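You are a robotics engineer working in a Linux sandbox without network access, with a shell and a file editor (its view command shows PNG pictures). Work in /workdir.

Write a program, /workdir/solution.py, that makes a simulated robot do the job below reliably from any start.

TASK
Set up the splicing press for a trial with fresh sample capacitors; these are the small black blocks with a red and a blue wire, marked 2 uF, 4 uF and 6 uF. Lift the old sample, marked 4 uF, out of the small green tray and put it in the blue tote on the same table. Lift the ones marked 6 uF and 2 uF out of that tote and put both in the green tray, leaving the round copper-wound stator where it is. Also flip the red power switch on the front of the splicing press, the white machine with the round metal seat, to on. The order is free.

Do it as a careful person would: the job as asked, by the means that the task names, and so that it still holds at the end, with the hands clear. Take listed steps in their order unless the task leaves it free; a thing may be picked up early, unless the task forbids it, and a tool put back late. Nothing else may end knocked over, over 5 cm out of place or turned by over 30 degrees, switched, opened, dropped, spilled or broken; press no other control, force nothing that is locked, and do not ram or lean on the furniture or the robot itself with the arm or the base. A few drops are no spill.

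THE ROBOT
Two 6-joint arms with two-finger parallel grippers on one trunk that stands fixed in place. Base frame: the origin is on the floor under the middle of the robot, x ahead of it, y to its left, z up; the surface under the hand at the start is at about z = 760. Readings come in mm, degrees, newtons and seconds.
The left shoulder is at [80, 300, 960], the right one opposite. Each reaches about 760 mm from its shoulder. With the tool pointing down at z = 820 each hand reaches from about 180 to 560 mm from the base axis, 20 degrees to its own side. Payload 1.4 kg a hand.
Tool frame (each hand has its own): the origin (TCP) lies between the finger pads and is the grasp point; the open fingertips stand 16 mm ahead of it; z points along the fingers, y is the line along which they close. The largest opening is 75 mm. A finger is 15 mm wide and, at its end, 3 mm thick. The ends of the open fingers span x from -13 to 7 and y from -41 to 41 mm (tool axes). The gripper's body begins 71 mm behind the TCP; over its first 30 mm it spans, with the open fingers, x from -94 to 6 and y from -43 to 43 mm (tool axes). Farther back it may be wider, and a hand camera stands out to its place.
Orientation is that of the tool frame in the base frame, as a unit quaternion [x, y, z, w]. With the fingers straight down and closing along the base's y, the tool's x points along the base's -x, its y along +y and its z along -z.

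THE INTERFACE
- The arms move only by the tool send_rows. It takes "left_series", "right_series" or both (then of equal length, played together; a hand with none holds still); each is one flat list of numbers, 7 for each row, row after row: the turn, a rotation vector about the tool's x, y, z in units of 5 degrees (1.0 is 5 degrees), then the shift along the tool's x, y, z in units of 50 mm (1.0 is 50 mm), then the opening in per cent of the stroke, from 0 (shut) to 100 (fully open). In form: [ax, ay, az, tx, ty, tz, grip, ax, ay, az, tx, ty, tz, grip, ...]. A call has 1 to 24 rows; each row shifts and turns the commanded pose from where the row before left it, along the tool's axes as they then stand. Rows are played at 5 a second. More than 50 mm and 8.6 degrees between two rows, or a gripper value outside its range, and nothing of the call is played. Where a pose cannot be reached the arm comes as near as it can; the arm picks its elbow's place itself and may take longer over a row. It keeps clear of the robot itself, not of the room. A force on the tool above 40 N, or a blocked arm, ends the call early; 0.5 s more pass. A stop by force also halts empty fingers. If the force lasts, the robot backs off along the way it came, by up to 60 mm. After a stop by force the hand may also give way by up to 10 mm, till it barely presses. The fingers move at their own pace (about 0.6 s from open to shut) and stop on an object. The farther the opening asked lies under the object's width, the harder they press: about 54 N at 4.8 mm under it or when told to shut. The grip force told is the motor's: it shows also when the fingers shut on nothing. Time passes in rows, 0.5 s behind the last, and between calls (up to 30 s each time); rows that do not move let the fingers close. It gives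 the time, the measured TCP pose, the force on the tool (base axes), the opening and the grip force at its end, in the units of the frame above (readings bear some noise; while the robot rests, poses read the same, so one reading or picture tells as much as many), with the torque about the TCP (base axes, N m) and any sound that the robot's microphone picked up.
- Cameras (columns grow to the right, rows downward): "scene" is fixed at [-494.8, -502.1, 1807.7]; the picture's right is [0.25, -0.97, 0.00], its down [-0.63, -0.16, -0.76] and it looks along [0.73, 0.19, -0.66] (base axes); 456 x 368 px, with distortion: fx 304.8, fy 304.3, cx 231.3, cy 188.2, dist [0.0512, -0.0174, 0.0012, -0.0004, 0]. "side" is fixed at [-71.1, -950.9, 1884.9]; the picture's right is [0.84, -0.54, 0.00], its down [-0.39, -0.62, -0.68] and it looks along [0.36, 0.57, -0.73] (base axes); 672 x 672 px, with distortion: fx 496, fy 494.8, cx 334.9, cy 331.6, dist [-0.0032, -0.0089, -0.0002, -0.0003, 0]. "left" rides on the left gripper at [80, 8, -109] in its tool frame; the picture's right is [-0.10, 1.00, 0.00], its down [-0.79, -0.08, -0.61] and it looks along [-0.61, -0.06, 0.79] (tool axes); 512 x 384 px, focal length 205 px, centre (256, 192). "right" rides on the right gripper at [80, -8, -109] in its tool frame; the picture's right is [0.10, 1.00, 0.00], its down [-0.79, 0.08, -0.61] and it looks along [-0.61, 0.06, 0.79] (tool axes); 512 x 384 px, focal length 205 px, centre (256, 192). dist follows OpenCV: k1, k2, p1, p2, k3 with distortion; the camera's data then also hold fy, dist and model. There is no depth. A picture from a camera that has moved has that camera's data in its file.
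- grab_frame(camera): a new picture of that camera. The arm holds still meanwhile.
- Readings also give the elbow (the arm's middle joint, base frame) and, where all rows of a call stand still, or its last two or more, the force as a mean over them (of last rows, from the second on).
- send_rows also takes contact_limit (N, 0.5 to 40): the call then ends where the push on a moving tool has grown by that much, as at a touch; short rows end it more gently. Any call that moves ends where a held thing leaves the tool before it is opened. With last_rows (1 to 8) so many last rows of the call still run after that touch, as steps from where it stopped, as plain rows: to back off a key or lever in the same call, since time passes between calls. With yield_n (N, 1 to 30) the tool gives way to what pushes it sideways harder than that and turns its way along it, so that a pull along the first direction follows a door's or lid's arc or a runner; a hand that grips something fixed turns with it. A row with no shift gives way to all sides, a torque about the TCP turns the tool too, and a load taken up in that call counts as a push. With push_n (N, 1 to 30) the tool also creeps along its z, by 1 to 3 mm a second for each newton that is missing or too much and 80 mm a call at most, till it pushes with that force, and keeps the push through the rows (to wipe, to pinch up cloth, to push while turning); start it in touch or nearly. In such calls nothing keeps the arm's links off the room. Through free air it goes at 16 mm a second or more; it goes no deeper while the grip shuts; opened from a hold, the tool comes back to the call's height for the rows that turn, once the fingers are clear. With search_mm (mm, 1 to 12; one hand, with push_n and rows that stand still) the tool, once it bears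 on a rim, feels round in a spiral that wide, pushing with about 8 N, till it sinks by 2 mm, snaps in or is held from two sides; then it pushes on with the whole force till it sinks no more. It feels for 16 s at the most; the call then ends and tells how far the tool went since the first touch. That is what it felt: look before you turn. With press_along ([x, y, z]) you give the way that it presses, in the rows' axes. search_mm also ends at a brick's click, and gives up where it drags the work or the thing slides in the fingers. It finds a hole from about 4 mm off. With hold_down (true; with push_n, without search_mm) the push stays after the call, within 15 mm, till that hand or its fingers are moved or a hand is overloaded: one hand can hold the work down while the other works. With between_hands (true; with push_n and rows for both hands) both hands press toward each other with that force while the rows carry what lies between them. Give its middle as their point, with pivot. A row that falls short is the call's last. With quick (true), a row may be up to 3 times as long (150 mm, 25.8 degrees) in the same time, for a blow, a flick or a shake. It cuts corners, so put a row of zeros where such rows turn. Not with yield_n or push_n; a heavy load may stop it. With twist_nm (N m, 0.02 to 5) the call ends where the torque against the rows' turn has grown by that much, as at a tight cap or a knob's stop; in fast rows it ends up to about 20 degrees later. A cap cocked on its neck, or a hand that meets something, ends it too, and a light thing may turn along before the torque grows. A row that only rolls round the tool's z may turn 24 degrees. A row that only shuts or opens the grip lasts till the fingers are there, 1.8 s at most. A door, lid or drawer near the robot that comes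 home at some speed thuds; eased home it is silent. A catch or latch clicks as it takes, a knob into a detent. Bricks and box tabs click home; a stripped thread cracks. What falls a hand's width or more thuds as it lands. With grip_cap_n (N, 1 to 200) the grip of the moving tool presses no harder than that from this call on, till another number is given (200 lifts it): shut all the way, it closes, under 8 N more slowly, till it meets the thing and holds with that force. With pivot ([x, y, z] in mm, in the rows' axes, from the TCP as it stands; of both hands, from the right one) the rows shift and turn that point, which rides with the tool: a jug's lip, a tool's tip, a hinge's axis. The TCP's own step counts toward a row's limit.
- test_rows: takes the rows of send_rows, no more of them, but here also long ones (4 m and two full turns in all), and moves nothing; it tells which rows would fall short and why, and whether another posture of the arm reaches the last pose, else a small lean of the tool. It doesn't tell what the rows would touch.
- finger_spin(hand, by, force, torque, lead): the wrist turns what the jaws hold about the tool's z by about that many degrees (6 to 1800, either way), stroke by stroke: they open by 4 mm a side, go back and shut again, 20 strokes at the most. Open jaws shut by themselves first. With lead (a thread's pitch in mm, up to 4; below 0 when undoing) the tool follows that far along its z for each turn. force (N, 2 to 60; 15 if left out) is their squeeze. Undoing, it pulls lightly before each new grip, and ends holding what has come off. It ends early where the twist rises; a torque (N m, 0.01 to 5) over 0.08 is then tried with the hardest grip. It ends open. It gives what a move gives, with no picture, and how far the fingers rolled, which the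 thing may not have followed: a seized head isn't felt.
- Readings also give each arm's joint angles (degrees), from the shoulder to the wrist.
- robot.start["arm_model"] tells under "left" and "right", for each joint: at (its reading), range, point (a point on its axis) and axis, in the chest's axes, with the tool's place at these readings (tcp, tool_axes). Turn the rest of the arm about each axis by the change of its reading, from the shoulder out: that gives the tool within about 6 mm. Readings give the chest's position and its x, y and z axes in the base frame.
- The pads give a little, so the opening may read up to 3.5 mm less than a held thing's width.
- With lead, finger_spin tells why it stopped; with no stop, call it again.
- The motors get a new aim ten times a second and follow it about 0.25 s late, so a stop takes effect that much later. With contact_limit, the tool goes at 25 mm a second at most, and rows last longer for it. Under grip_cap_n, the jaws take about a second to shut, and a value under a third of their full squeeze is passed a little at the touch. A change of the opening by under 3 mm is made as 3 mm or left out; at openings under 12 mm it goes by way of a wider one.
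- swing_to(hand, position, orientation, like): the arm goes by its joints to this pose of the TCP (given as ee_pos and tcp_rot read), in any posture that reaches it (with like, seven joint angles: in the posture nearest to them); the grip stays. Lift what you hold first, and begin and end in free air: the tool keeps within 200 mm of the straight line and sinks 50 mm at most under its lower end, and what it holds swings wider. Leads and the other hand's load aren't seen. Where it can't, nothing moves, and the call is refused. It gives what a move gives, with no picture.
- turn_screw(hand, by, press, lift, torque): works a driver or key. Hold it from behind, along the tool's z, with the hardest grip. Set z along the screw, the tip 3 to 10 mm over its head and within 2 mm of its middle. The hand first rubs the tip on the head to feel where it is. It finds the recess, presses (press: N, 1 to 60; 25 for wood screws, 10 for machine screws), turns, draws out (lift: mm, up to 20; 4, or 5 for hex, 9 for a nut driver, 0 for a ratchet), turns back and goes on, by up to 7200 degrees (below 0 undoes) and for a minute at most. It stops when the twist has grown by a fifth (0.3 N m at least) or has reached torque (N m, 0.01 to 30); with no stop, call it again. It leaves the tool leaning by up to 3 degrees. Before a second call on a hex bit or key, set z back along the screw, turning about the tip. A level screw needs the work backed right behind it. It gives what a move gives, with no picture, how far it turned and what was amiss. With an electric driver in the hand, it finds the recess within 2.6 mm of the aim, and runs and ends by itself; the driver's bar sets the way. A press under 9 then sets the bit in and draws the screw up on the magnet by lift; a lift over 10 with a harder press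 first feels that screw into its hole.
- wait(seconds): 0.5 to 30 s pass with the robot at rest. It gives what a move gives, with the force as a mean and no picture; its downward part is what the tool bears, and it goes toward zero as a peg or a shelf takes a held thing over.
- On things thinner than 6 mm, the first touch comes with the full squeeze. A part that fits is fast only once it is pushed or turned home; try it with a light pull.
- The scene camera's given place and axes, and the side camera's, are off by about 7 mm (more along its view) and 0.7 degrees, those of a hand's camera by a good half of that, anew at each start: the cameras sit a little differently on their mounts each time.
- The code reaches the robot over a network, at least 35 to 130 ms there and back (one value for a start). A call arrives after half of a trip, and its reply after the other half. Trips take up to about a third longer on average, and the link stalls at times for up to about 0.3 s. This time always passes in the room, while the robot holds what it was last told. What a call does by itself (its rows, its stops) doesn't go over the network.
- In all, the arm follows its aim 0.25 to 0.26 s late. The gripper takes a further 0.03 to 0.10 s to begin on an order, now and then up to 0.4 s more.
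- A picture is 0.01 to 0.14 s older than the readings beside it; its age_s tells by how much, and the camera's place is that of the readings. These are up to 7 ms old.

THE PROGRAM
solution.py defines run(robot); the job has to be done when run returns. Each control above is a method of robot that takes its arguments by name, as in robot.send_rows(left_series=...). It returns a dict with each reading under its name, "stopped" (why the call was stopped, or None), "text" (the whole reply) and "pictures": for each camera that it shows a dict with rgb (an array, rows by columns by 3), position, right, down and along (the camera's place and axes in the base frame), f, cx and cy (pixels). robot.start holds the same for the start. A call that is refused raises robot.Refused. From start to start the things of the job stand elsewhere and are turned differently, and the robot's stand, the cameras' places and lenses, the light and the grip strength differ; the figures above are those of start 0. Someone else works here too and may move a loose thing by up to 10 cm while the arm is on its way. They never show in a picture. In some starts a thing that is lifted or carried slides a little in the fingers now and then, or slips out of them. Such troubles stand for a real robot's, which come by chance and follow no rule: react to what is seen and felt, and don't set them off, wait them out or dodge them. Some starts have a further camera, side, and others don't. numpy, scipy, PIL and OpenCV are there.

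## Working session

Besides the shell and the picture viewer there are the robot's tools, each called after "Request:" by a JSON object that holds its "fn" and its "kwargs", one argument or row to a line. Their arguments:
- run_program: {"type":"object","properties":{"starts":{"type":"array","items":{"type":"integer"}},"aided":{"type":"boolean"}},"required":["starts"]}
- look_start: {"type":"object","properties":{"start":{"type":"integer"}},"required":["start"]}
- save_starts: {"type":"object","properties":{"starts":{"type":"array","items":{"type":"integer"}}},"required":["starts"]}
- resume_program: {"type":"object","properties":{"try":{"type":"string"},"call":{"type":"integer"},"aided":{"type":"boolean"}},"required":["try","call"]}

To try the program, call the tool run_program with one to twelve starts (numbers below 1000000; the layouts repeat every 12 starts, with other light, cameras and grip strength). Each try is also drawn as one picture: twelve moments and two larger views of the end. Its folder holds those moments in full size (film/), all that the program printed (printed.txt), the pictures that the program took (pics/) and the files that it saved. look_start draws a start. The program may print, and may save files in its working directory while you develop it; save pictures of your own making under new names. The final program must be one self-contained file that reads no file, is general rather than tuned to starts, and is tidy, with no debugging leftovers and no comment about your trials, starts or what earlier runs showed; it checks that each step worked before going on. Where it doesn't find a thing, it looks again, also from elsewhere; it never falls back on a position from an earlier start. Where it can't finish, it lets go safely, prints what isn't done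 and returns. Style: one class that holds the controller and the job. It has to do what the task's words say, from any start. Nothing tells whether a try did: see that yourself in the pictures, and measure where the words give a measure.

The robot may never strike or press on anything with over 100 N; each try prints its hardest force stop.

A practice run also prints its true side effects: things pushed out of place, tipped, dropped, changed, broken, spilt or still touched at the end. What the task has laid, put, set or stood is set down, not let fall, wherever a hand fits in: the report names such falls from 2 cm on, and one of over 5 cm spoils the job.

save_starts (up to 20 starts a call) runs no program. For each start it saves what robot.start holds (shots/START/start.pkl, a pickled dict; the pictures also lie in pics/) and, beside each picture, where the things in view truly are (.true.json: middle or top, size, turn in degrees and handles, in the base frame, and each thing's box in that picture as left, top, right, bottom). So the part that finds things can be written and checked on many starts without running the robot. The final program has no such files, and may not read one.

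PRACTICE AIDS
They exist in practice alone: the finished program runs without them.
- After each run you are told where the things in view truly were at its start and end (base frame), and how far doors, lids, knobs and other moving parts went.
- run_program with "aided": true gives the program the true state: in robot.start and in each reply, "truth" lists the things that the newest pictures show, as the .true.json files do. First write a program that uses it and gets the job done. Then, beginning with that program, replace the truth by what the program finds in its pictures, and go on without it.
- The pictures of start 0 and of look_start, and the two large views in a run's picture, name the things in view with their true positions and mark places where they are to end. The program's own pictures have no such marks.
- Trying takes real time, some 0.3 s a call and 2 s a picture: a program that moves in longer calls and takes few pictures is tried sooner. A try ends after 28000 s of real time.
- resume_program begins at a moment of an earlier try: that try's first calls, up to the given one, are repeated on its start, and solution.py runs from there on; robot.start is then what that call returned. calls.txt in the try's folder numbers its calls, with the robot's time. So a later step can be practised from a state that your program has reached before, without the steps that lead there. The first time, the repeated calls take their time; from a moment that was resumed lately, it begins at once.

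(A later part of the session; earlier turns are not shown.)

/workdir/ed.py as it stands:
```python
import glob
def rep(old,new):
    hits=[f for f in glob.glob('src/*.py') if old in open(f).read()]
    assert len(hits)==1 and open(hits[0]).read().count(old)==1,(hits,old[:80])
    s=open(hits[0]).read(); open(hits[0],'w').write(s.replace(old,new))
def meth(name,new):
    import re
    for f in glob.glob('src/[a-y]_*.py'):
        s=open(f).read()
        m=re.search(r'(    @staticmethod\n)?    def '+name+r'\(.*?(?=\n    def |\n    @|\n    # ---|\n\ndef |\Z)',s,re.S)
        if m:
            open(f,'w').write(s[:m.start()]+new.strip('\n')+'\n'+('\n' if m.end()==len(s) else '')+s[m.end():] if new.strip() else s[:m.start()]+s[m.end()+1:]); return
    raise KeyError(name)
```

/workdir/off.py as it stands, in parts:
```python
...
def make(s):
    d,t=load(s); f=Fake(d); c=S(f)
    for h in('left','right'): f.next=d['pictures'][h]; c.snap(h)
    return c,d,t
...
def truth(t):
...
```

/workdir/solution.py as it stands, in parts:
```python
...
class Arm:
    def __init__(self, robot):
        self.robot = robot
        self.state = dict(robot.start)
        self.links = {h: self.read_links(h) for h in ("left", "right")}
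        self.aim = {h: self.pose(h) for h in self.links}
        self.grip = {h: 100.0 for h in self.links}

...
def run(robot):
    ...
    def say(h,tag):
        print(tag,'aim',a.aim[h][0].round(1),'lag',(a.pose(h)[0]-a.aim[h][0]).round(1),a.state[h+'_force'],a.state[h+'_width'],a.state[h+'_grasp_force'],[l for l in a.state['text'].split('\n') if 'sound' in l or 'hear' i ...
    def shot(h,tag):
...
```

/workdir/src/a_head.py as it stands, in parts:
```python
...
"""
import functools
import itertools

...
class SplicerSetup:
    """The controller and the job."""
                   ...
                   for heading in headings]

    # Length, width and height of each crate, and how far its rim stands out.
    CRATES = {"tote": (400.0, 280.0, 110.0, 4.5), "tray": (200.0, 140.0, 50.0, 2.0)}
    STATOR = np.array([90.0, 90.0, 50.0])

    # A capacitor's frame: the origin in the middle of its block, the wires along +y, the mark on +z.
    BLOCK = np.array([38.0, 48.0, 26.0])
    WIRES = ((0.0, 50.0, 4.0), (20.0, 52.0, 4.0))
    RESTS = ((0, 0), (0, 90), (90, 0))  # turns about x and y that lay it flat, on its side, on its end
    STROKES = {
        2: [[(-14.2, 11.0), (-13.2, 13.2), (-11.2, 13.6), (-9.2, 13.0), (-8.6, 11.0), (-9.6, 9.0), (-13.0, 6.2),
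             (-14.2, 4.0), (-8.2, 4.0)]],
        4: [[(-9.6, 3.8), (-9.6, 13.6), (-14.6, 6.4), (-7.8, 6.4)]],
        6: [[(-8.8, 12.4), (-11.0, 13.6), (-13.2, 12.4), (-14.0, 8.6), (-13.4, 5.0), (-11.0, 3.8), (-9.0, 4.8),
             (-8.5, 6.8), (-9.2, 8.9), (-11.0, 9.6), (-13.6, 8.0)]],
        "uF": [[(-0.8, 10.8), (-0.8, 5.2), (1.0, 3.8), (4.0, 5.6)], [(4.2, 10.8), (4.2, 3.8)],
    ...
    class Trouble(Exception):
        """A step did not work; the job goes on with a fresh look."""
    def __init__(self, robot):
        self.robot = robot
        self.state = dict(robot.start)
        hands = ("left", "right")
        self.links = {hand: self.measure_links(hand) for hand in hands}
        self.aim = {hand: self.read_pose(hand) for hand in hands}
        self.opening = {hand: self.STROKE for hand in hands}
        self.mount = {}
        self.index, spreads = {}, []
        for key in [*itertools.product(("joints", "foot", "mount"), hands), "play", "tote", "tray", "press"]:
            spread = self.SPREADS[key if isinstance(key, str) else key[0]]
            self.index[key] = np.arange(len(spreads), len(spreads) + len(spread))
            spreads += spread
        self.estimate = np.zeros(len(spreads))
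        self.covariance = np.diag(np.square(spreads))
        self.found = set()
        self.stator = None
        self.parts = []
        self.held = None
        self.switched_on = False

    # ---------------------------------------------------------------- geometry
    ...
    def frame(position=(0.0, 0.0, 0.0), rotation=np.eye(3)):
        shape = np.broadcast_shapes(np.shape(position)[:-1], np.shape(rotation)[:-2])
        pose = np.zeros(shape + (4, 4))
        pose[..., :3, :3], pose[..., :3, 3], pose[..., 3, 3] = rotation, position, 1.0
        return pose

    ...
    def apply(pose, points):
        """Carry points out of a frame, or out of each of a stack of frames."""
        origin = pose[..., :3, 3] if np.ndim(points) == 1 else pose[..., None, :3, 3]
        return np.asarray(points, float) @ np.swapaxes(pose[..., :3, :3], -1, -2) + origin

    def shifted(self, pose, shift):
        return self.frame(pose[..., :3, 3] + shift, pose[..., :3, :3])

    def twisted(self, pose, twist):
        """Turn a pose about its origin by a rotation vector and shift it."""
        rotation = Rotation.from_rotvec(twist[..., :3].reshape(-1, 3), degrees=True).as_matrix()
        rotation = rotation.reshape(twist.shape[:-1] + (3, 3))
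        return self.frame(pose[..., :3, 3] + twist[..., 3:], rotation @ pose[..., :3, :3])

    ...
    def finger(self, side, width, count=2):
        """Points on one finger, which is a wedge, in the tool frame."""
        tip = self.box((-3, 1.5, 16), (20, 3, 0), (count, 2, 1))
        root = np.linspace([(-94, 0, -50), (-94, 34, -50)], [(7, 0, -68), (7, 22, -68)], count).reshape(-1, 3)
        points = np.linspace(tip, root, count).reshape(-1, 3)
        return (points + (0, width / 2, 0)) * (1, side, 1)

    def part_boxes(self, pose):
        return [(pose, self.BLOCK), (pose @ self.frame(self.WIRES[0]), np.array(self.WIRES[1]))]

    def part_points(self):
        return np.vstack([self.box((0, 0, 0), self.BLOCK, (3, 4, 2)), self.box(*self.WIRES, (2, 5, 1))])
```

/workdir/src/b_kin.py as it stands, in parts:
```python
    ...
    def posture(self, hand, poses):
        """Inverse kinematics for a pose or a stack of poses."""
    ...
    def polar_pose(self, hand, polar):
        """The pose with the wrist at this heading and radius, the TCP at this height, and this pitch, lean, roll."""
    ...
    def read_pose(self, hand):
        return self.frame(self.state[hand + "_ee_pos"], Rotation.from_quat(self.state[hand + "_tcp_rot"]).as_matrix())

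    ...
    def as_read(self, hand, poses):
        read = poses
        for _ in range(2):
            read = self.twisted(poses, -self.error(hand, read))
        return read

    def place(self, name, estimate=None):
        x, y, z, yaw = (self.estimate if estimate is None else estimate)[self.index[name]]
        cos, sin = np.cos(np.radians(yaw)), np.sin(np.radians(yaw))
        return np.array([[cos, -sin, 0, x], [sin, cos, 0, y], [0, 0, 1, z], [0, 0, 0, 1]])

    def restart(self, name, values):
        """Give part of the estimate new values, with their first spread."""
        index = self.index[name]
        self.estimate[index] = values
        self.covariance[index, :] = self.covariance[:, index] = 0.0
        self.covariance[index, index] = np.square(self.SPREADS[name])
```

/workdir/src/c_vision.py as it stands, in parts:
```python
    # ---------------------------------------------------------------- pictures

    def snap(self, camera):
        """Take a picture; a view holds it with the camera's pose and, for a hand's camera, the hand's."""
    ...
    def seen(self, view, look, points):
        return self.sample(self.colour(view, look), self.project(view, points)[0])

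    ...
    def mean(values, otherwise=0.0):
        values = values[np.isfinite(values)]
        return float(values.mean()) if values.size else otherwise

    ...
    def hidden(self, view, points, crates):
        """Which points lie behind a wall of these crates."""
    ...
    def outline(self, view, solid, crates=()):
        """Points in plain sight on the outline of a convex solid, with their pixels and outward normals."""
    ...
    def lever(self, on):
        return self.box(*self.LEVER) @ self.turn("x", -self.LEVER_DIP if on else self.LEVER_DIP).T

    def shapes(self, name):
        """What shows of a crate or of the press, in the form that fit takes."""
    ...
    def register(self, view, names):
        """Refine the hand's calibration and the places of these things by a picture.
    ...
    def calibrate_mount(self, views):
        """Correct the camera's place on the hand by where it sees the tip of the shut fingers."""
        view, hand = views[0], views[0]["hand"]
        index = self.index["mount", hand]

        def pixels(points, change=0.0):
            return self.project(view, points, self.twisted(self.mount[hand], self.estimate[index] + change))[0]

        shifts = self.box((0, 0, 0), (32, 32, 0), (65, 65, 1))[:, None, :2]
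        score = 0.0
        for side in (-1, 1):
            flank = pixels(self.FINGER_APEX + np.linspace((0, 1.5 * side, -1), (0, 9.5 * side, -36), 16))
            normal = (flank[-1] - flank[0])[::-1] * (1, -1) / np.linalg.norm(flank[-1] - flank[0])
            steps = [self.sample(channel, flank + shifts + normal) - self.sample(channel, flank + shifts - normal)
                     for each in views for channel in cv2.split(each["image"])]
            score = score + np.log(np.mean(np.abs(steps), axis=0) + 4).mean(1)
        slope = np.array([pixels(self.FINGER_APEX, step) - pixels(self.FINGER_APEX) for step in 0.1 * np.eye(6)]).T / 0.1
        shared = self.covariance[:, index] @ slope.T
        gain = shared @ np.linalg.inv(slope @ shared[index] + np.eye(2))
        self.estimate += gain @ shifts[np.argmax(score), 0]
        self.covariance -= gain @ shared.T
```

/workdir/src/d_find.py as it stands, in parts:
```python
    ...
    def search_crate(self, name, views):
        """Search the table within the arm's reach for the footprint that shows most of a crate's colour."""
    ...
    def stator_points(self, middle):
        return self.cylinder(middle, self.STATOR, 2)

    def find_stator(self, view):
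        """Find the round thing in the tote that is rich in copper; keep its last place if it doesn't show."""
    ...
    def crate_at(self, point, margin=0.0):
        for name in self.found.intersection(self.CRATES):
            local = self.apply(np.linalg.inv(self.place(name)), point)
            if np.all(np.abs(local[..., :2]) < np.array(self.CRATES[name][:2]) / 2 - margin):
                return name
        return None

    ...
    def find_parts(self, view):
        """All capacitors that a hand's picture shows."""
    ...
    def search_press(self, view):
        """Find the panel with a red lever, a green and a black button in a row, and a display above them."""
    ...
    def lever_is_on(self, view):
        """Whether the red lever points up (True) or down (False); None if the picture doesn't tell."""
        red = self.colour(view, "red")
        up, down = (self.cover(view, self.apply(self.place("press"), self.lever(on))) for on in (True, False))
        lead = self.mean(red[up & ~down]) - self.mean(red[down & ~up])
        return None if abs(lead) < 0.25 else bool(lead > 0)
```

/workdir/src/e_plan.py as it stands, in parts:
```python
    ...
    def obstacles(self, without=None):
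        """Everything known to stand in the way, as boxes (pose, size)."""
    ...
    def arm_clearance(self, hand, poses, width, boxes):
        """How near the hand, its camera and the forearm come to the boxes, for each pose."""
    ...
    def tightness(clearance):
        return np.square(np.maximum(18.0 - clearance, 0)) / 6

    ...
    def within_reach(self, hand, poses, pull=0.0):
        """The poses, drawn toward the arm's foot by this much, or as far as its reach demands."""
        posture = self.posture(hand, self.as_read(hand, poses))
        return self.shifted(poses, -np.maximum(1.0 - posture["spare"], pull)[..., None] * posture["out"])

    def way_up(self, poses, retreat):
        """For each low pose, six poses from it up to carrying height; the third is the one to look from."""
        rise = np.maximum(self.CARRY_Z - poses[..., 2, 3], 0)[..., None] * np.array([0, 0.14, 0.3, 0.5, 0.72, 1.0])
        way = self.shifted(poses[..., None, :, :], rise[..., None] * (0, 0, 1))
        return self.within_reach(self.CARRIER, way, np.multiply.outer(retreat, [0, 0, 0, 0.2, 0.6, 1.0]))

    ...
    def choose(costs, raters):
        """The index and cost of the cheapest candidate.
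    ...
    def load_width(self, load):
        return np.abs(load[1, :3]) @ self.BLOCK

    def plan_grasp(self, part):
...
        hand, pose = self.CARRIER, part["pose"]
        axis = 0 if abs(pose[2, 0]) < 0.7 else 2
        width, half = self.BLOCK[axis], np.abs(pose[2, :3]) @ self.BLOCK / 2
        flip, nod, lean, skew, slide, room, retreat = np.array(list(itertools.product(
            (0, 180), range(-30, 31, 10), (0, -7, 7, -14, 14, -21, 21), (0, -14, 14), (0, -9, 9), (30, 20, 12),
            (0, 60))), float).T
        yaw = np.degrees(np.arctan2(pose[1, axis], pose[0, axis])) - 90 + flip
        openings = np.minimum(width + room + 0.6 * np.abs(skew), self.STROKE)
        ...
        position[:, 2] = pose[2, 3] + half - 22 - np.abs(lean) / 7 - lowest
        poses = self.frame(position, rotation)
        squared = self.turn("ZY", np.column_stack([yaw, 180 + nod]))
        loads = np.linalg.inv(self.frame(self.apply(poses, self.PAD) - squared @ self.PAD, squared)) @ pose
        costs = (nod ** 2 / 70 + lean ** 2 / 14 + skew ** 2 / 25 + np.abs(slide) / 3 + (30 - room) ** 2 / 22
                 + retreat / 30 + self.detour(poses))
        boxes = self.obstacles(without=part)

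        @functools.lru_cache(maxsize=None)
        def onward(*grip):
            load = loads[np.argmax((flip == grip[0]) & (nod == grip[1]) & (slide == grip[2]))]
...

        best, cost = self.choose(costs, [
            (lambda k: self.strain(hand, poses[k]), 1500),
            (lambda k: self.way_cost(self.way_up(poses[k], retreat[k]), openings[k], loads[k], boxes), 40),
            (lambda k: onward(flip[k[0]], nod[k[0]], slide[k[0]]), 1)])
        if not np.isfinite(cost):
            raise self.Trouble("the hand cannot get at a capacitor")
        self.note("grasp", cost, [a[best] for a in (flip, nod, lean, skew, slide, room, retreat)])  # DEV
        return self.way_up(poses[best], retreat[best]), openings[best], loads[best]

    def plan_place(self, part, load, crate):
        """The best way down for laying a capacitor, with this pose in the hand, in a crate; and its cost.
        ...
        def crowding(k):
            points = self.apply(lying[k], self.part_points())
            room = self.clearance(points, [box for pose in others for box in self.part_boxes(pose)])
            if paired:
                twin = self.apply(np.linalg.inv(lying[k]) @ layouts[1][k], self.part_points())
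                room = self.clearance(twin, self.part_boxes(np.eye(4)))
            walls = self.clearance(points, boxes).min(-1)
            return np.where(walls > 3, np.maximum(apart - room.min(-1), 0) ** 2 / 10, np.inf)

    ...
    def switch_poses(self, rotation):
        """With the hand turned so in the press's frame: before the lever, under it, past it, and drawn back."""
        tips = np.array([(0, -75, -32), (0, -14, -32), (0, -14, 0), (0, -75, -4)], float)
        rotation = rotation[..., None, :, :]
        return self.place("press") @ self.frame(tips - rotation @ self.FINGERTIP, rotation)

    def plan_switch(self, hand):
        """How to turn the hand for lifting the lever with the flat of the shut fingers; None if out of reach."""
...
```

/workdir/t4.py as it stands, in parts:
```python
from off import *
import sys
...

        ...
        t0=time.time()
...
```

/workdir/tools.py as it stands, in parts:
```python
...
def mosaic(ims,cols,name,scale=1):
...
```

```bash
cd /workdir; cat > e.py <<'E'
from ed import *
rep("WIRES = ((0.0, 50.0, 4.0), (20.0, 52.0, 4.0))","WIRES = ((0.0, 50.0, 2.0), (20.0, 52.0, 8.0))")
rep("self.BLOCK, (3, 4, 2)), self.box(*self.WIRES, (2, 5, 1))","self.BLOCK, (3, 4, 3)), self.box(*self.WIRES, (2, 5, 1))")
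rep("np.where(walls > 3, np.maximum","np.where((walls > 3) & (room.min(-1) > 6), np.maximum")
E
python e.py
python t4.py 0 1 2>&1 | sed -E 's/(\.[0-9])[0-9]+/\1/g; s/  +/ /g'
cat > t5.py <<'E'
from off import *
import sys
S.note=lambda s,*a: None
ims=[]
for s in map(int,sys.argv[1:]):
    c,d,t=make(s); T=truth(t)
    for n in('tote','tray','press'): c.restart(n,T[n]); c.found.add(n)
    c.stator=T['stator']*(1,1,0)+(0,0,789)
    c.parts=[dict(pose=p,goal=g) for p,g in zip(T['caps'],('tote','tray','tray'))]
    im=np.full((560,560,3),255,np.uint8)
    def poly(P,col): cv2.polylines(im,[cv2.convexHull((np.c_[-P[:,1]-150,780-P[:,0]]*.7).astype(np.int32))],True,col)
    for po,si in c.obstacles(): poly(c.apply(po,c.box((0,0,0),si)),(0,0,0))
    for p,col in zip(list(c.parts),[(255,0,0),(0,160,0),(0,0,255)]):
        way,op,load=c.plan_grasp(p); c.parts=[q for q in c.parts if q is not p]; c.held=dict(p,load=load)
        w2,cost=c.plan_place(c.held,load,p['goal']); c.held=None; c.parts.append(dict(pose=w2[0]@load,goal=p['goal']))
        for po,si in c.part_boxes(w2[0]@load): poly(c.apply(po,c.box((0,0,0),si)),col)
        for w in(way[0],w2[0]):
            for sd in(1,-1): poly(c.apply(w,c.finger(sd,52)),tuple(170 if x==0 else x for x in col))
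            poly(c.apply(w,c.box((80,0,-109),(22,22,22))),col)
    ims.append(im)
mosaic(ims,3,'v/a.png')
E
python t5.py 0 1 8
```

```text
0
 grasp 42.7 [180. -10. 0. 14. 9. 30. 0.] place 16.2 [-28. -53.3] 270 0 0 clear 16 21 t 0.8
 grasp 47.7 [ 0. -30. 7. 0. -9. 30. 0.] place 53.3 [-30. 0.] 300 0 0 clear 16 12 t 6.0
 grasp 23.2 [ 0. -20. 0. 0. -9. 30. 0.] place 23.1 [45. -9.] 300 0 0 clear 15 12 t 0.6
1
 grasp 40.1 [180. 0. 7. 0. 9. 30. 0.] place 13.3 [-28. 26.7] 90 0 0 clear 14 28 t 0.3
 grasp 51.4 [ 0. -20. 0. 0. -9. 30. 0.] place 93.3 [45. 0.] 45 12 0 clear 19 8 t 6.3
 grasp 49.5 [ 0. -20. 0. 0. 0. 30. 0.] place 52.1 [-30. 9.] 30 12 0 clear 15 9 t 3.5
```

View /workdir/v/a.png

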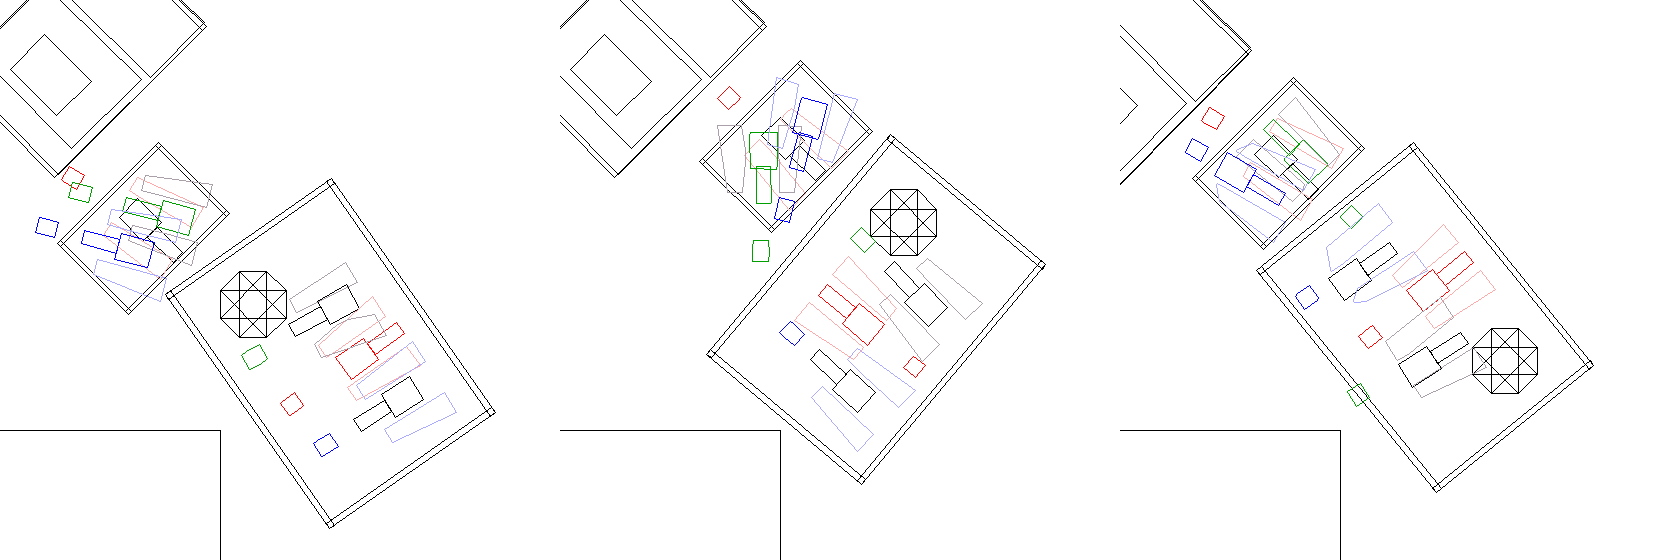

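```bash
cd /workdir; cat > e.py <<'E'
from ed import *
rep('''def plan_grasp(self, part):
        """The best way down to a capacitor: (way, opening, its pose in the hand)."""''','''def plan_grasp(self, part, later):
        """The best way down to a capacitor: (way, opening, its pose in the hand).

        The dict later keeps, from one call to the next, what each kind of grip costs when laying it down.
        """''')
rep('''        @functools.lru_cache(maxsize=None)
        def onward(*grip):
            load = loads[np.argmax((flip == grip[0]) & (nod == grip[1]) & (slide == grip[2]))]
            return np.clip(self.plan_place(part, load, part["goal"])[1] - 10, 0, 200)
''','''        def onward(k):
            load = loads[k[0]]
            grip = (nod[k[0]], *np.round(load[:3, :3].ravel()), np.round(load[0, 3] / 7))
            if grip not in later:
                later[grip] = np.clip(self.plan_place(part, load, part["goal"])[1] - 20, 0, 200)
            return later[grip]
''')
rep("(lambda k: onward(flip[k[0]], nod[k[0]], slide[k[0]]), 1)","(onward, 1)")
rep("import functools\n","")
E
python e.py; sed -i 's/plan_grasp(p)/plan_grasp(p,{})/' t4.py t5.py
cat > src/f_move.py <<'E'
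    # ---------------------------------------------------------------- moving

    def send(self, hand, aims):
        """Command these read poses, one a row."""
        for first in range(0, len(aims), 24):
            batch = np.array([self.aim[hand], *aims[first:first + 24]])
            steps = np.linalg.inv(batch[:-1]) @ batch[1:]
            rows = np.column_stack([Rotation.from_matrix(steps[:, :3, :3]).as_rotvec(degrees=True) / 5,
                                    steps[:, :3, 3] / 50, np.full(len(steps), 100 * self.opening[hand] / self.STROKE)])
            self.state.update(self.robot.send_rows(**{hand + "_series": rows.ravel().tolist()}))
            self.aim[hand] = batch[-1]
            if self.state["stopped"]:
                self.aim[hand] = self.read_pose(hand)
                raise self.Trouble(self.state["stopped"])

    def follow(self, hand, poses, step):
        """Move through these poses, by at most this many mm a row."""
        knots = np.array([self.aim[hand], *self.as_read(hand, np.asarray(poses))])
        distance, angle = self.gap(knots[:-1], knots[1:])
        clock = np.r_[0, np.cumsum(np.maximum(distance / step, angle / 7) + 1e-3)]
        times = np.linspace(0, clock[-1], int(np.ceil(clock[-1])) + 1)[1:]
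        position = np.column_stack([np.interp(times, clock, axis) for axis in knots[:, :3, 3].T])
        self.send(hand, self.frame(position, Slerp(clock, Rotation.from_matrix(knots[:, :3, :3]))(times).as_matrix()))

    def settle(self, hand, goal, tolerance=2.5, lead=22.0):
        """Lead the soft arm on, by so many mm at most, until it is at the goal; returns what is still missing."""
        goal = self.as_read(hand, goal)
        for attempt in range(4):
            missing = (goal - self.read_pose(hand))[:3, 3]
            self.note("  settle", missing, self.gap(goal, self.read_pose(hand))[1], self.state[hand + "_force"])  # DEV
            if np.linalg.norm(missing) < tolerance or attempt == 3:
                return missing
            ahead = (self.aim[hand] - goal)[:3, 3] + missing
            self.send(hand, [self.shifted(goal, ahead * min(1.0, lead / np.linalg.norm(ahead)))])

    def travel(self, hand, goal):
        """Swing to a pose through free air, drawing the arm in or lifting it on the way where need be."""
        start, end = self.posture(hand, np.array([self.pose(hand), goal]))["polar"]
        share = np.linspace(0, 1, 17)[1:, None]
        boxes, width = self.obstacles(), self.state[hand + "_width"]
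        paths, costs = [], []
        for pull, lift, haste in itertools.product((0, 50, 100, 160), (0, 30), (1.0, 0.5, 2.0)):
            polar = start + share ** np.array([1, 1, 1, 1, 1, haste]) * (end - start)
            polar[:, 1:3] += np.sin(np.pi * share) * (-pull, lift)
            paths.append(self.within_reach(hand, self.polar_pose(hand, polar)))
            costs.append(pull / 10 + lift / 10 + 2 * (haste != 1) + max(210 - polar[:, 1].min(), 0))

        def nearness(k):
            clearance = self.arm_clearance(hand, paths[k[0]], width, boxes)
            return self.tightness(clearance - 8).max() + self.tightness(clearance).mean()

        self.follow(hand, paths[self.choose(costs, [(nearness, 1)])[0]], 28)
        if self.gap(self.pose(hand), paths[0][-1])[0] > 40:
            self.send(hand, [self.twisted(self.aim[hand], np.r_[0, 0, 0, np.clip((self.read_pose(hand) - self.aim[hand])[:3, 3], -25, 25)])])
            raise self.Trouble(f"the {hand} hand is held up")

    def set_opening(self, hand, opening):
        if abs(opening - self.opening[hand]) > 2:
            self.opening[hand] = min(opening, self.STROKE)
            self.send(hand, [self.aim[hand]])

    def rise(self):
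        """Bring the carrying hand up to carrying height."""
        hand, here = self.CARRIER, self.pose(self.CARRIER)
        if here[2, 3] < self.CARRY_Z - 20:
            ways = self.way_up(np.array([here] * 3), np.array([0, 30, 60]))
            cost = self.tightness(self.arm_clearance(hand, ways, self.state[hand + "_width"], self.obstacles())).sum(1)
            self.follow(hand, ways[np.argmin(cost + (0, 1, 2))][1:], 15)

E
cat > src/g_job.py <<'E'
    # ---------------------------------------------------------------- keeping stock

    def take_stock(self, view):
        """Bring the list of capacitors up to date with a picture."""
        self.find_stator(view)
        sighted = self.find_parts(view)
        for part in sighted:
            part.update(goal=self.GOALS.get(part["number"]), view=view)
            old = min(self.parts, key=lambda other: self.gap(other["pose"], part["pose"])[0], default=None)
            if old is None or self.gap(old["pose"], part["pose"])[0] > 30:
                self.parts.append(part)
            else:
                part.update(goal=part["goal"] or old["goal"], number=part["number"] or old["number"])
                if part["quality"] > old["quality"] - 0.25:
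                    old.update(part)
        numbers = [part["number"] for part in sighted if part["number"]]
        self.parts = [part for part in self.parts
                      if any(self.gap(part["pose"], each["pose"])[0] <= 30 for each in sighted)
                      or not (part["number"] in numbers or self.is_gone(view, part))]
        self.note_view(view, sighted)  # DEV

    def is_gone(self, view, part):
        """Whether a capacitor's place is in plain sight and empty."""
        points = self.apply(part["pose"], self.box((0, 0, 0), 0.7 * self.BLOCK, (3, 3, 3)))
        black = self.seen(view, "black", points)
        return np.isfinite(black).all() and not self.hidden(view, points, self.CRATES).any() and black.mean() < 0.2

    def look(self):
        """Take a picture with the carrying hand and bring everything that it shows up to date."""
        view = self.snap(self.CARRIER)
        missed = self.register(view, self.CRATES)
        if missed and view["tool"][2, 3] > self.CARRY_Z - 40:
            self.note_view(view, [])  # DEV
            raise self.Trouble(f"the {missed[0]} is not where it was")
        self.take_stock(view)
        return view

    def survey(self):
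        """Find the crates from above, then look into them from more and more places until all capacitors show."""
        hand = self.CARRIER
        self.rise()
        self.opening[hand] = 0.0
        views = []
        heading = self.posture(hand, self.pose(hand))["polar"][0]
        for polar in self.OVERVIEWS[::1 if heading < self.OVERVIEWS[1][0] else -1]:
            self.travel(hand, self.polar_pose(hand, polar))
            views.append(self.snap(hand))
        if hand not in self.calibrated:
            self.calibrate_mount(views)
        scene = self.snap("scene")
        self.found -= set(self.CRATES)
        for name in self.CRATES:
            self.search_crate(name, views + [scene])
        missed = [self.register(view, self.CRATES) for view in (views[1], views[0], views[2])]
        if all(missed):
            self.found -= set(self.CRATES)
            raise self.Trouble(f"the {missed[0][0]} does not show plainly")
        for part in self.parts:
            part["quality"] = 0.0
        for view in views:
            self.take_stock(view)
        for polar in self.TABLE_LOOKS:
            if sum(part["quality"] > 0 and part["wired"] for part in self.parts) + bool(self.held) >= len(self.GOALS):
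                break
            pose = self.polar_pose(hand, polar)
            if self.arm_clearance(hand, pose, 0.0, self.obstacles()) > 15:
                self.travel(hand, pose)
                self.look()
        self.parts = [part for part in self.parts if part["quality"] > 0]

    def misplaced(self):
        """The capacitors that are not yet in their crate, and the goals for which none has been found.

        One whose mark has not been read takes a goal that is left over; the old sample is the one nearest the tray.
        """
        left = list(self.GOALS.values())
        for part in sorted(self.parts + [self.held] * bool(self.held), key=lambda part: part["number"] is None):
            if part["goal"] in left:
                left.remove(part["goal"])
            elif part is not self.held:
                part["goal"] = None
        unknown = sorted((part for part in self.parts if not part["goal"]), key=lambda part: -part["quality"])
        for part in sorted(unknown[:len(left)], key=lambda part: self.gap(part["pose"], self.place("tray"))[0]):
            part["goal"] = left.pop(0)
        wrong = [part for part in self.parts if part["goal"] not in (None, self.crate_at(part["pose"][:3, 3]) or "")]
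        return sorted(wrong, key=lambda part: (part.get("failures", 0) // 2, part["goal"] == "tray")), left

    # ---------------------------------------------------------------- the job

    def home_in(self, plan):
        """Come down to just above a planned pose, looking and planning anew at each stop; returns the last plan."""
        hand = self.CARRIER
        for stop in range(7):
            result = way, opening, _ = plan()
            here = self.pose(hand)
            (near, turned), (above, _) = self.gap(here, way[2]), self.gap(here, way[-1])
            if stop and near < 22 and turned < 17:
                self.set_opening(hand, opening)
                self.follow(hand, way[2:3], 12)
                self.settle(hand, way[2], 4.0)
                return result
            if stop and above < 40 and turned < 25:
                self.opening[hand] = opening
                self.follow(hand, way[:1:-1], 15)
                if np.linalg.norm(self.settle(hand, way[2], 6.0)) > 12:
                    raise self.Trouble("something is in the hand's way")
            else:
                self.rise()
                self.travel(hand, way[-1])
            self.look()
        raise self.Trouble("the way down keeps changing")

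    def holds(self):
        return 12.0 < self.state[self.CARRIER + "_width"] < self.BLOCK.max() + 12 and self.opening[self.CARRIER] == 0

    def pick(self, part):
        hand, goal, later = self.CARRIER, part["goal"], {}

        def plan():
            if not any(part is other for other in self.parts) or part["goal"] != goal:
                raise self.Moved()
            return self.plan_grasp(part, later)

        way, _, load = self.home_in(plan)
        if self.gap(part["view"]["tool"], self.pose(hand))[0] > 40:
            raise self.Trouble("the capacitor does not show from close by")
        self.follow(hand, way[1::-1], 10)
        if np.linalg.norm(self.settle(hand, way[0])) > 11:
            raise self.Trouble("the fingers do not get down beside the capacitor")
        self.set_opening(hand, 0.0)
        self.note("gripped", self.state[hand + "_width"], self.state[hand + "_grasp_force"])  # DEV
        if abs(self.state[hand + "_width"] - self.load_width(load)) > 6:
            self.set_opening(hand, self.state[hand + "_width"] + self.RELEASE)
            raise self.Trouble("the fingers did not close on the block")
        self.parts = [other for other in self.parts if other is not part]
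        self.held = dict(part, load=load)
        self.follow(hand, way[1:], 15)

    def put(self, crate):
        hand, part = self.CARRIER, self.held

        def plan():
            if not self.holds():
                raise self.Trouble("the capacitor has left the fingers")
            way, cost = self.plan_place(part, part["load"], crate)
            if not np.isfinite(cost):
                raise self.Trouble(f"there is no room in the {crate}")
            return way, 0.0, None

        way = self.home_in(plan)[0]
        low = self.shifted(way[0], (0, 0, -2))
        self.follow(hand, [way[1], low], 10)
        if self.settle(hand, low, 3.5)[2] < -18:
            raise self.Trouble(f"the capacitor does not get down into the {crate}")
        self.parts.append(dict(part, pose=self.pose(hand) @ part["load"], quality=0.1, failures=0))
        self.held = None
        self.set_opening(hand, self.state[hand + "_width"] + self.RELEASE)
        self.follow(hand, way[1:], 15)
        self.look()

    def exchange_samples(self):
        """Carry capacitors until a fresh survey shows each in its crate; returns whether it does."""
        stale, part = True, None
        for _ in range(24):
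            try:
                if self.held and not self.holds():
                    self.held = None
                surveyed, stale = stale, False
                if surveyed:
                    self.survey()
                if not self.held:
                    wrong, missing = self.misplaced()
                    if not wrong:
                        if surveyed:
                            return not missing
                        stale = True
                        continue
                    part = wrong[0]
                    self.pick(part)
                self.put(self.held["goal"])
            except self.Moved:
                print("A capacitor is not as it was; choosing anew.")
            except self.Trouble as trouble:
                print(f"Looking again: {trouble}.")
                stale = True
                if part is not None:
                    part["failures"] = part.get("failures", 0) + 1
        return False

    def find_press(self, hand):
        """Look round with a raised hand until the press's panel shows."""
        self.opening[hand] = 0.0
        for polar in self.PRESS_LOOKS:
            self.travel(hand, self.polar_pose(hand, polar))
            view = self.snap(hand)
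            self.search_press(view)
            if "press" in self.found:
                return view
        raise self.Trouble("the press's panel is not in sight")

    def look_at_switch(self, hand, pose, views):
        self.travel(hand, pose)
        views.append(self.snap(hand))
        if self.register(views[-1], ["press"]):
            raise self.Trouble("the press's panel does not show as expected")
        self.note_view(views[-1], [])  # DEV
        return self.lever_is_on(views[-1])

    def flip_switch(self, hand):
        """Lift the power lever from below with the shut fingers; returns whether a picture shows it up."""
        views = [self.find_press(hand)]
        outward = -self.place("press")[:3, 1]
        for attempt in range(4):
            rotation = self.plan_switch(hand)
            if rotation is None:
                raise self.Trouble("the switch is out of reach")
            if self.look_at_switch(hand, self.shifted(self.switch_poses(rotation)[0], 20 * outward), views):
                return True
            self.look_at_switch(hand, self.shifted(self.switch_poses(rotation)[0], -20 * outward), views)
            if hand not in self.calibrated:
                self.calibrate_mount(views)
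                self.register(views[-1], ["press"])
            _, under, past, back = self.switch_poses(rotation)
            self.follow(hand, [under], 10)
            self.settle(hand, under)
            view = self.snap(hand); self.register(view, ["press"]); self.note_view(view, [])  # DEV
            self.follow(hand, [past], 8)
            self.settle(hand, past, lead=20.0 + 8 * attempt)
            view = self.snap(hand); self.register(view, ["press"]); self.note_view(view, [])  # DEV
            self.follow(hand, [back], 15)
        return False

    def run(self):
        rest = self.pose("left")
        try:
            switched = self.flip_switch("left")
        except self.Trouble as trouble:
            print(trouble)
            switched = False
        self.travel("left", self.polar_pose("left", self.PRESS_LOOKS[0]))
        self.travel("left", self.shifted(rest, (0, 0, 60)))
        exchanged = self.exchange_samples()
        print("switched", switched, "exchanged", exchanged)


def run(robot):
    SplicerSetup(robot).run()
E
cat > src/z_dev.py <<'E'


# ---- DEV
import pickle, time as _t, traceback
np.set_printoptions(suppress=True, linewidth=200, precision=1)
_LOG = []
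def _note(self, *a):
    f = lambda x: "%.1f" % x if isinstance(x, (float, np.floating)) else str(np.array(x, float)).replace("  ", " ") if isinstance(x, (list, np.ndarray)) else str(x)
    _LOG.append("%5.1f " % self.state["clock"] + " ".join(f(x) for x in a))
def _note_view(self, v, sighted):
    n = self.robot.n
    self.note("view", n, v["hand"], v["tool"][:3, 3], {k: t.astype(int).tolist() for k, t in v.get("tally", {}).items()},
              *([self.lever_is_on(v), self.apply(np.linalg.inv(self.place("press")) @ v["tool"], self.FINGERTIP)] if "press" in v.get("tally", {}) else []))
    for p in sighted:
        P = p["pose"]
        self.note("     part", self.apply(P, (0, 26, 0)), "yaw %.0f up %.1f" % (np.degrees(np.arctan2(P[1, 0], P[0, 0])), P[2, 2]), "m%.2f a%.2f s%.2f q%.2f" % (p["match"], p["agree"], p["shown"], p["quality"]), "M" * p["marked"] + "W" * p["wired"], p["number"], p["goal"])
    im = np.array(v["rgb"], np.uint8)
    L = [(self.apply(self.place(k), so), cr, (255, 255, 0)) for k in self.found for _, so, _, cr in self.shapes(k)]
    if "press" in self.found: L += [(self.apply(self.place("press"), self.lever(on)), (), (0, 255, 255)) for on in (0, 1)]
    if self.stator is not None: L.append((self.stator_points(self.stator), (), (255, 0, 255)))
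    for p in self.parts: L += [(self.apply(po, self.box((0, 0, 0), si)), (), (255, 80, 80)) for po, si in self.part_boxes(p["pose"])]
    for so, cr, col in L:
        for u, w in self.outline(v, so, cr)[1]: im[int(round(w)), int(round(u))] = col
    self.robot.k += 1
    cv2.putText(im, str(self.robot.k), (4, 376), 0, 0.8, (255, 255, 0), 2)
    cv2.imwrite("ov%02d.jpg" % self.robot.k, im[..., ::-1], [1, 93])
    _LOG[-1 - len(sighted)] += " #%d" % self.robot.k
SplicerSetup.note, SplicerSetup.note_view = _note, _note_view
class _Rec:
    def __init__(s, r): s.r, s.start, s.Refused, s.n, s.k, s.calls = r, r.start, r.Refused, 0, 0, []
    def __getattr__(s, name):
        def call(**kw):
            out = getattr(s.r, name)(**kw); s.n += 1; s.calls.append((name, kw, out))
            extra = [l for l in out["text"].split("\n") if any(w in l for w in ("sound", "hear", "short", "stopped"))]
            if extra: _LOG.append("      call %d %s" % (s.n, extra))
            return out
        return call
def run(robot):
    r = _Rec(robot); t = _t.process_time()
    try: SplicerSetup(r).run()
    except Exception: print(traceback.format_exc()[-900:])
    _LOG.append("cpu %.0f calls %d" % (_t.process_time() - t, r.n))
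    open("log.txt", "w").write("\n".join(_LOG) + "\n")
    strip = lambda o: {k: ({c: {a: b for a, b in p.items() if a != "rgb"} for c, p in x.items()} if k == "pictures" else x) for k, x in o.items()}
    pickle.dump((strip(r.start), [(a, b, strip(c)) for a, b, c in r.calls]), open("rec.pkl", "wb"))
E
cat > e.py <<'E'
from ed import *
rep('''    def __init__(self, robot):''','''    class Moved(Trouble):
        """The capacitor that the hand was heading for is gone from there, or is another one."""

    def __init__(self, robot):''')
rep("        self.switched_on = False\n","")
rep("        self.mount = {}\n","        self.mount, self.calibrated = {}, set()\n")
rep("        self.covariance -= gain @ shared.T\n","        self.covariance -= gain @ shared.T\n        self.calibrated.add(hand)\n")
E
python e.py
cat > mk.sh <<'E'
#!/bin/sh
cd /workdir
if [ "$1" = final ]; then cat src/[a-y]_*.py | grep -v '# DEV$' > solution.py; else cat src/[a-z]_*.py > solution.py; fi
python -m py_compile solution.py
E
chmod +x mk.sh; ./mk.sh
```

```text
(no output)
```

Request:
{"fn": "run_program", "kwargs": {
  "starts": [0,2]
}}

```text
start 0: the program ran to its end; ended at 301 s after 247 calls; force stops 0; side effects: none; picture: runs/006_start0/film.png
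truly, at the start (base frame, mm): box capacitor middle [447.0, -369.0, 777.0], turned 135.0 degrees; blue tote top [275.0, -622.0, 764.0], turned 35.0 degrees; box capacitor middle [332.0, -611.0, 777.0], turned 29.0 degrees; green pass tray top [454.0, -355.0, 764.0], turned 135.0 degrees; box capacitor middle [199.0, -703.0, 777.0], turned 32.0 degrees; splicing press power switch middle [663.0, -76.0, 1238.0], turned to -0.0 degrees (shut 0.0, open 50.0); green pass tray middle [454.0, -355.0, 785.0], turned 135.0 degrees; unspliced stator middle [345.0, -512.0, 792.0], turned 35.0 degrees; crimping ram middle [674.0, -222.0, 1001.0], slid to -0.0 (shut 0.0, open 45.0); tote middle [275.0, -622.0, 815.0], turned 35.0 degrees; zero button middle [573.0, -177.0, 1245.0], slid to -0.0 (shut 0.0, open 4.0)
truly, at the end (base frame, mm): box capacitor middle [287.0, -681.0, 777.0], turned -152.0 degrees; blue tote top [275.0, -622.0, 764.0], turned 35.0 degrees; box capacitor middle [424.0, -319.0, 777.0], turned 135.0 degrees; green pass tray top [453.0, -356.0, 764.0], turned 135.0 degrees; box capacitor middle [476.0, -372.0, 777.0], turned -15.0 degrees; splicing press power switch middle [663.0, -76.0, 1252.0], turned to 50.0 degrees (shut 0.0, open 50.0); tote middle [275.0, -622.0, 815.0], turned 35.0 degrees; unspliced stator middle [345.0, -512.0, 792.0], turned 35.0 degrees; green pass tray middle [453.0, -356.0, 785.0], turned 135.0 degrees
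truly, parts that move: splicing press power switch turns from 0 (shut) to 50 (open) degrees: -0 at the start, -0 to 50 on the way, 50 at the end; crimping ram slides from 0 (shut) to 45 (open) mm: -0 at the start, -0 to -0 on the way, -0 at the end; zero button slides from 0 (shut) to 4 (open) mm: -0 at the start, -0 to -0 on the way, -0 at the end; splice button slides from 0 (shut) to 4 (open) mm: -0 at the start, -0 to -0 on the way, -0 at the end; stroke button slides from 0 (shut) to 4 (open) mm: -0 at the start, -0 to -0 on the way, -0 at the end; terminal press power switch turns from 0 (shut) to 50 (open) degrees: -0 at the start, -0 to -0 on the way, -0 at the end
Looking again: the capacitor does not show from close by.
Looking again: stopped in row 6 (right hand): the held thing left the tool; the commanded pose is now the measured one.
A capacitor is not as it was; choosing anew.
Looking again: the tray is not in sight.
Looking again: the tray is not in sight.
Looking again: the tray is not in sight.
Looking again: the tray is not in sight.
Looking again: the tray is not in sight.
Looking again: the tray is not in sight.
Looking again: the tray is not in sight.
Looking again: the tray is not in sight.
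Looking again: the tray is not in sight.
Looking again: the tray is not in sight.
Looking again: the tray is not in sight.
Looking again: the tray is not in sight.
Looking again: the tray is not in sight.
Looking again: the tray is not in sight.
Looking again: the tray is not in sight.
Looking again: the tray is not in sight.
Looking again: the tray is not in sight.
switched True exchanged False

start 2: the program ran to its end; ended at 326 s after 270 calls; force stops 0; side effects: none; picture: runs/006_start2/film.png
truly, at the start (base frame, mm): box capacitor middle [524.0, -447.0, 777.0], turned 135.0 degrees; blue tote top [332.0, -629.0, 764.0], turned 148.0 degrees; box capacitor middle [300.0, -581.0, 777.0], turned 143.0 degrees; green pass tray top [532.0, -433.0, 764.0], turned 135.0 degrees; box capacitor middle [437.0, -666.0, 777.0], turned 145.0 degrees; splicing press power switch middle [663.0, -76.0, 1238.0], turned to -0.0 degrees (shut 0.0, open 50.0); unspliced stator middle [204.0, -609.0, 792.0], turned 148.0 degrees; tote middle [332.0, -629.0, 815.0], turned 148.0 degrees; green pass tray middle [532.0, -433.0, 785.0], turned 135.0 degrees
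truly, at the end (base frame, mm): box capacitor middle [331.0, -627.0, 777.0], turned 58.0 degrees; blue tote top [332.0, -629.0, 764.0], turned 148.0 degrees; box capacitor middle [490.0, -387.0, 777.0], turned -31.0 degrees; green pass tray top [531.0, -433.0, 764.0], turned 135.0 degrees; box capacitor middle [558.0, -445.0, 777.0], turned -44.0 degrees; splicing press power switch middle [663.0, -76.0, 1252.0], turned to 50.0 degrees (shut 0.0, open 50.0); zero button middle [573.0, -177.0, 1245.0], slid to -0.0 (shut 0.0, open 4.0); green pass tray middle [531.0, -433.0, 785.0], turned 135.0 degrees; crimping ram middle [674.0, -222.0, 1001.0], slid to -0.0 (shut 0.0, open 45.0); tote middle [332.0, -629.0, 815.0], turned 148.0 degrees; unspliced stator middle [204.0, -609.0, 792.0], turned 148.0 degrees; splice button middle [623.0, -128.0, 1245.0], slid to -0.0 (shut 0.0, open 4.0)
truly, parts that move: splicing press power switch turns from 0 (shut) to 50 (open) degrees: -0 at the start, -0 to 50 on the way, 50 at the end; splice button slides from 0 (shut) to 4 (open) mm: -0 at the start, -0 to -0 on the way, -0 at the end; zero button slides from 0 (shut) to 4 (open) mm: -0 at the start, -0 to -0 on the way, -0 at the end; crimping ram slides from 0 (shut) to 45 (open) mm: -0 at the start, -0 to -0 on the way, -0 at the end; stroke button slides from 0 (shut) to 4 (open) mm: -0 at the start, -0 to -0 on the way, -0 at the end; terminal press power switch turns from 0 (shut) to 50 (open) degrees: -0 at the start, -0 to -0 on the way, -0 at the end
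Looking again: the capacitor does not show from close by.
Looking again: the capacitor does not show from close by.
Looking again: the tote is not where it was.
Looking again: the tote is not where it was.
Looking again: the tray is not in sight.
Looking again: the tray is not in sight.
Looking again: the tray is not in sight.
Looking again: the tray is not in sight.
Looking again: the tray is not in sight.
Looking again: the tray is not in sight.
Looking again: the tray is not in sight.
Looking again: the tray is not in sight.
Looking again: the tray is not in sight.
Looking again: the tray is not in sight.
Looking again: the tray is not in sight.
Looking again: the tray is not in sight.
Looking again: the tray is not in sight.
Looking again: the tray is not in sight.
Looking again: the tray is not in sight.
Looking again: the tray is not in sight.
switched True exchanged False
```

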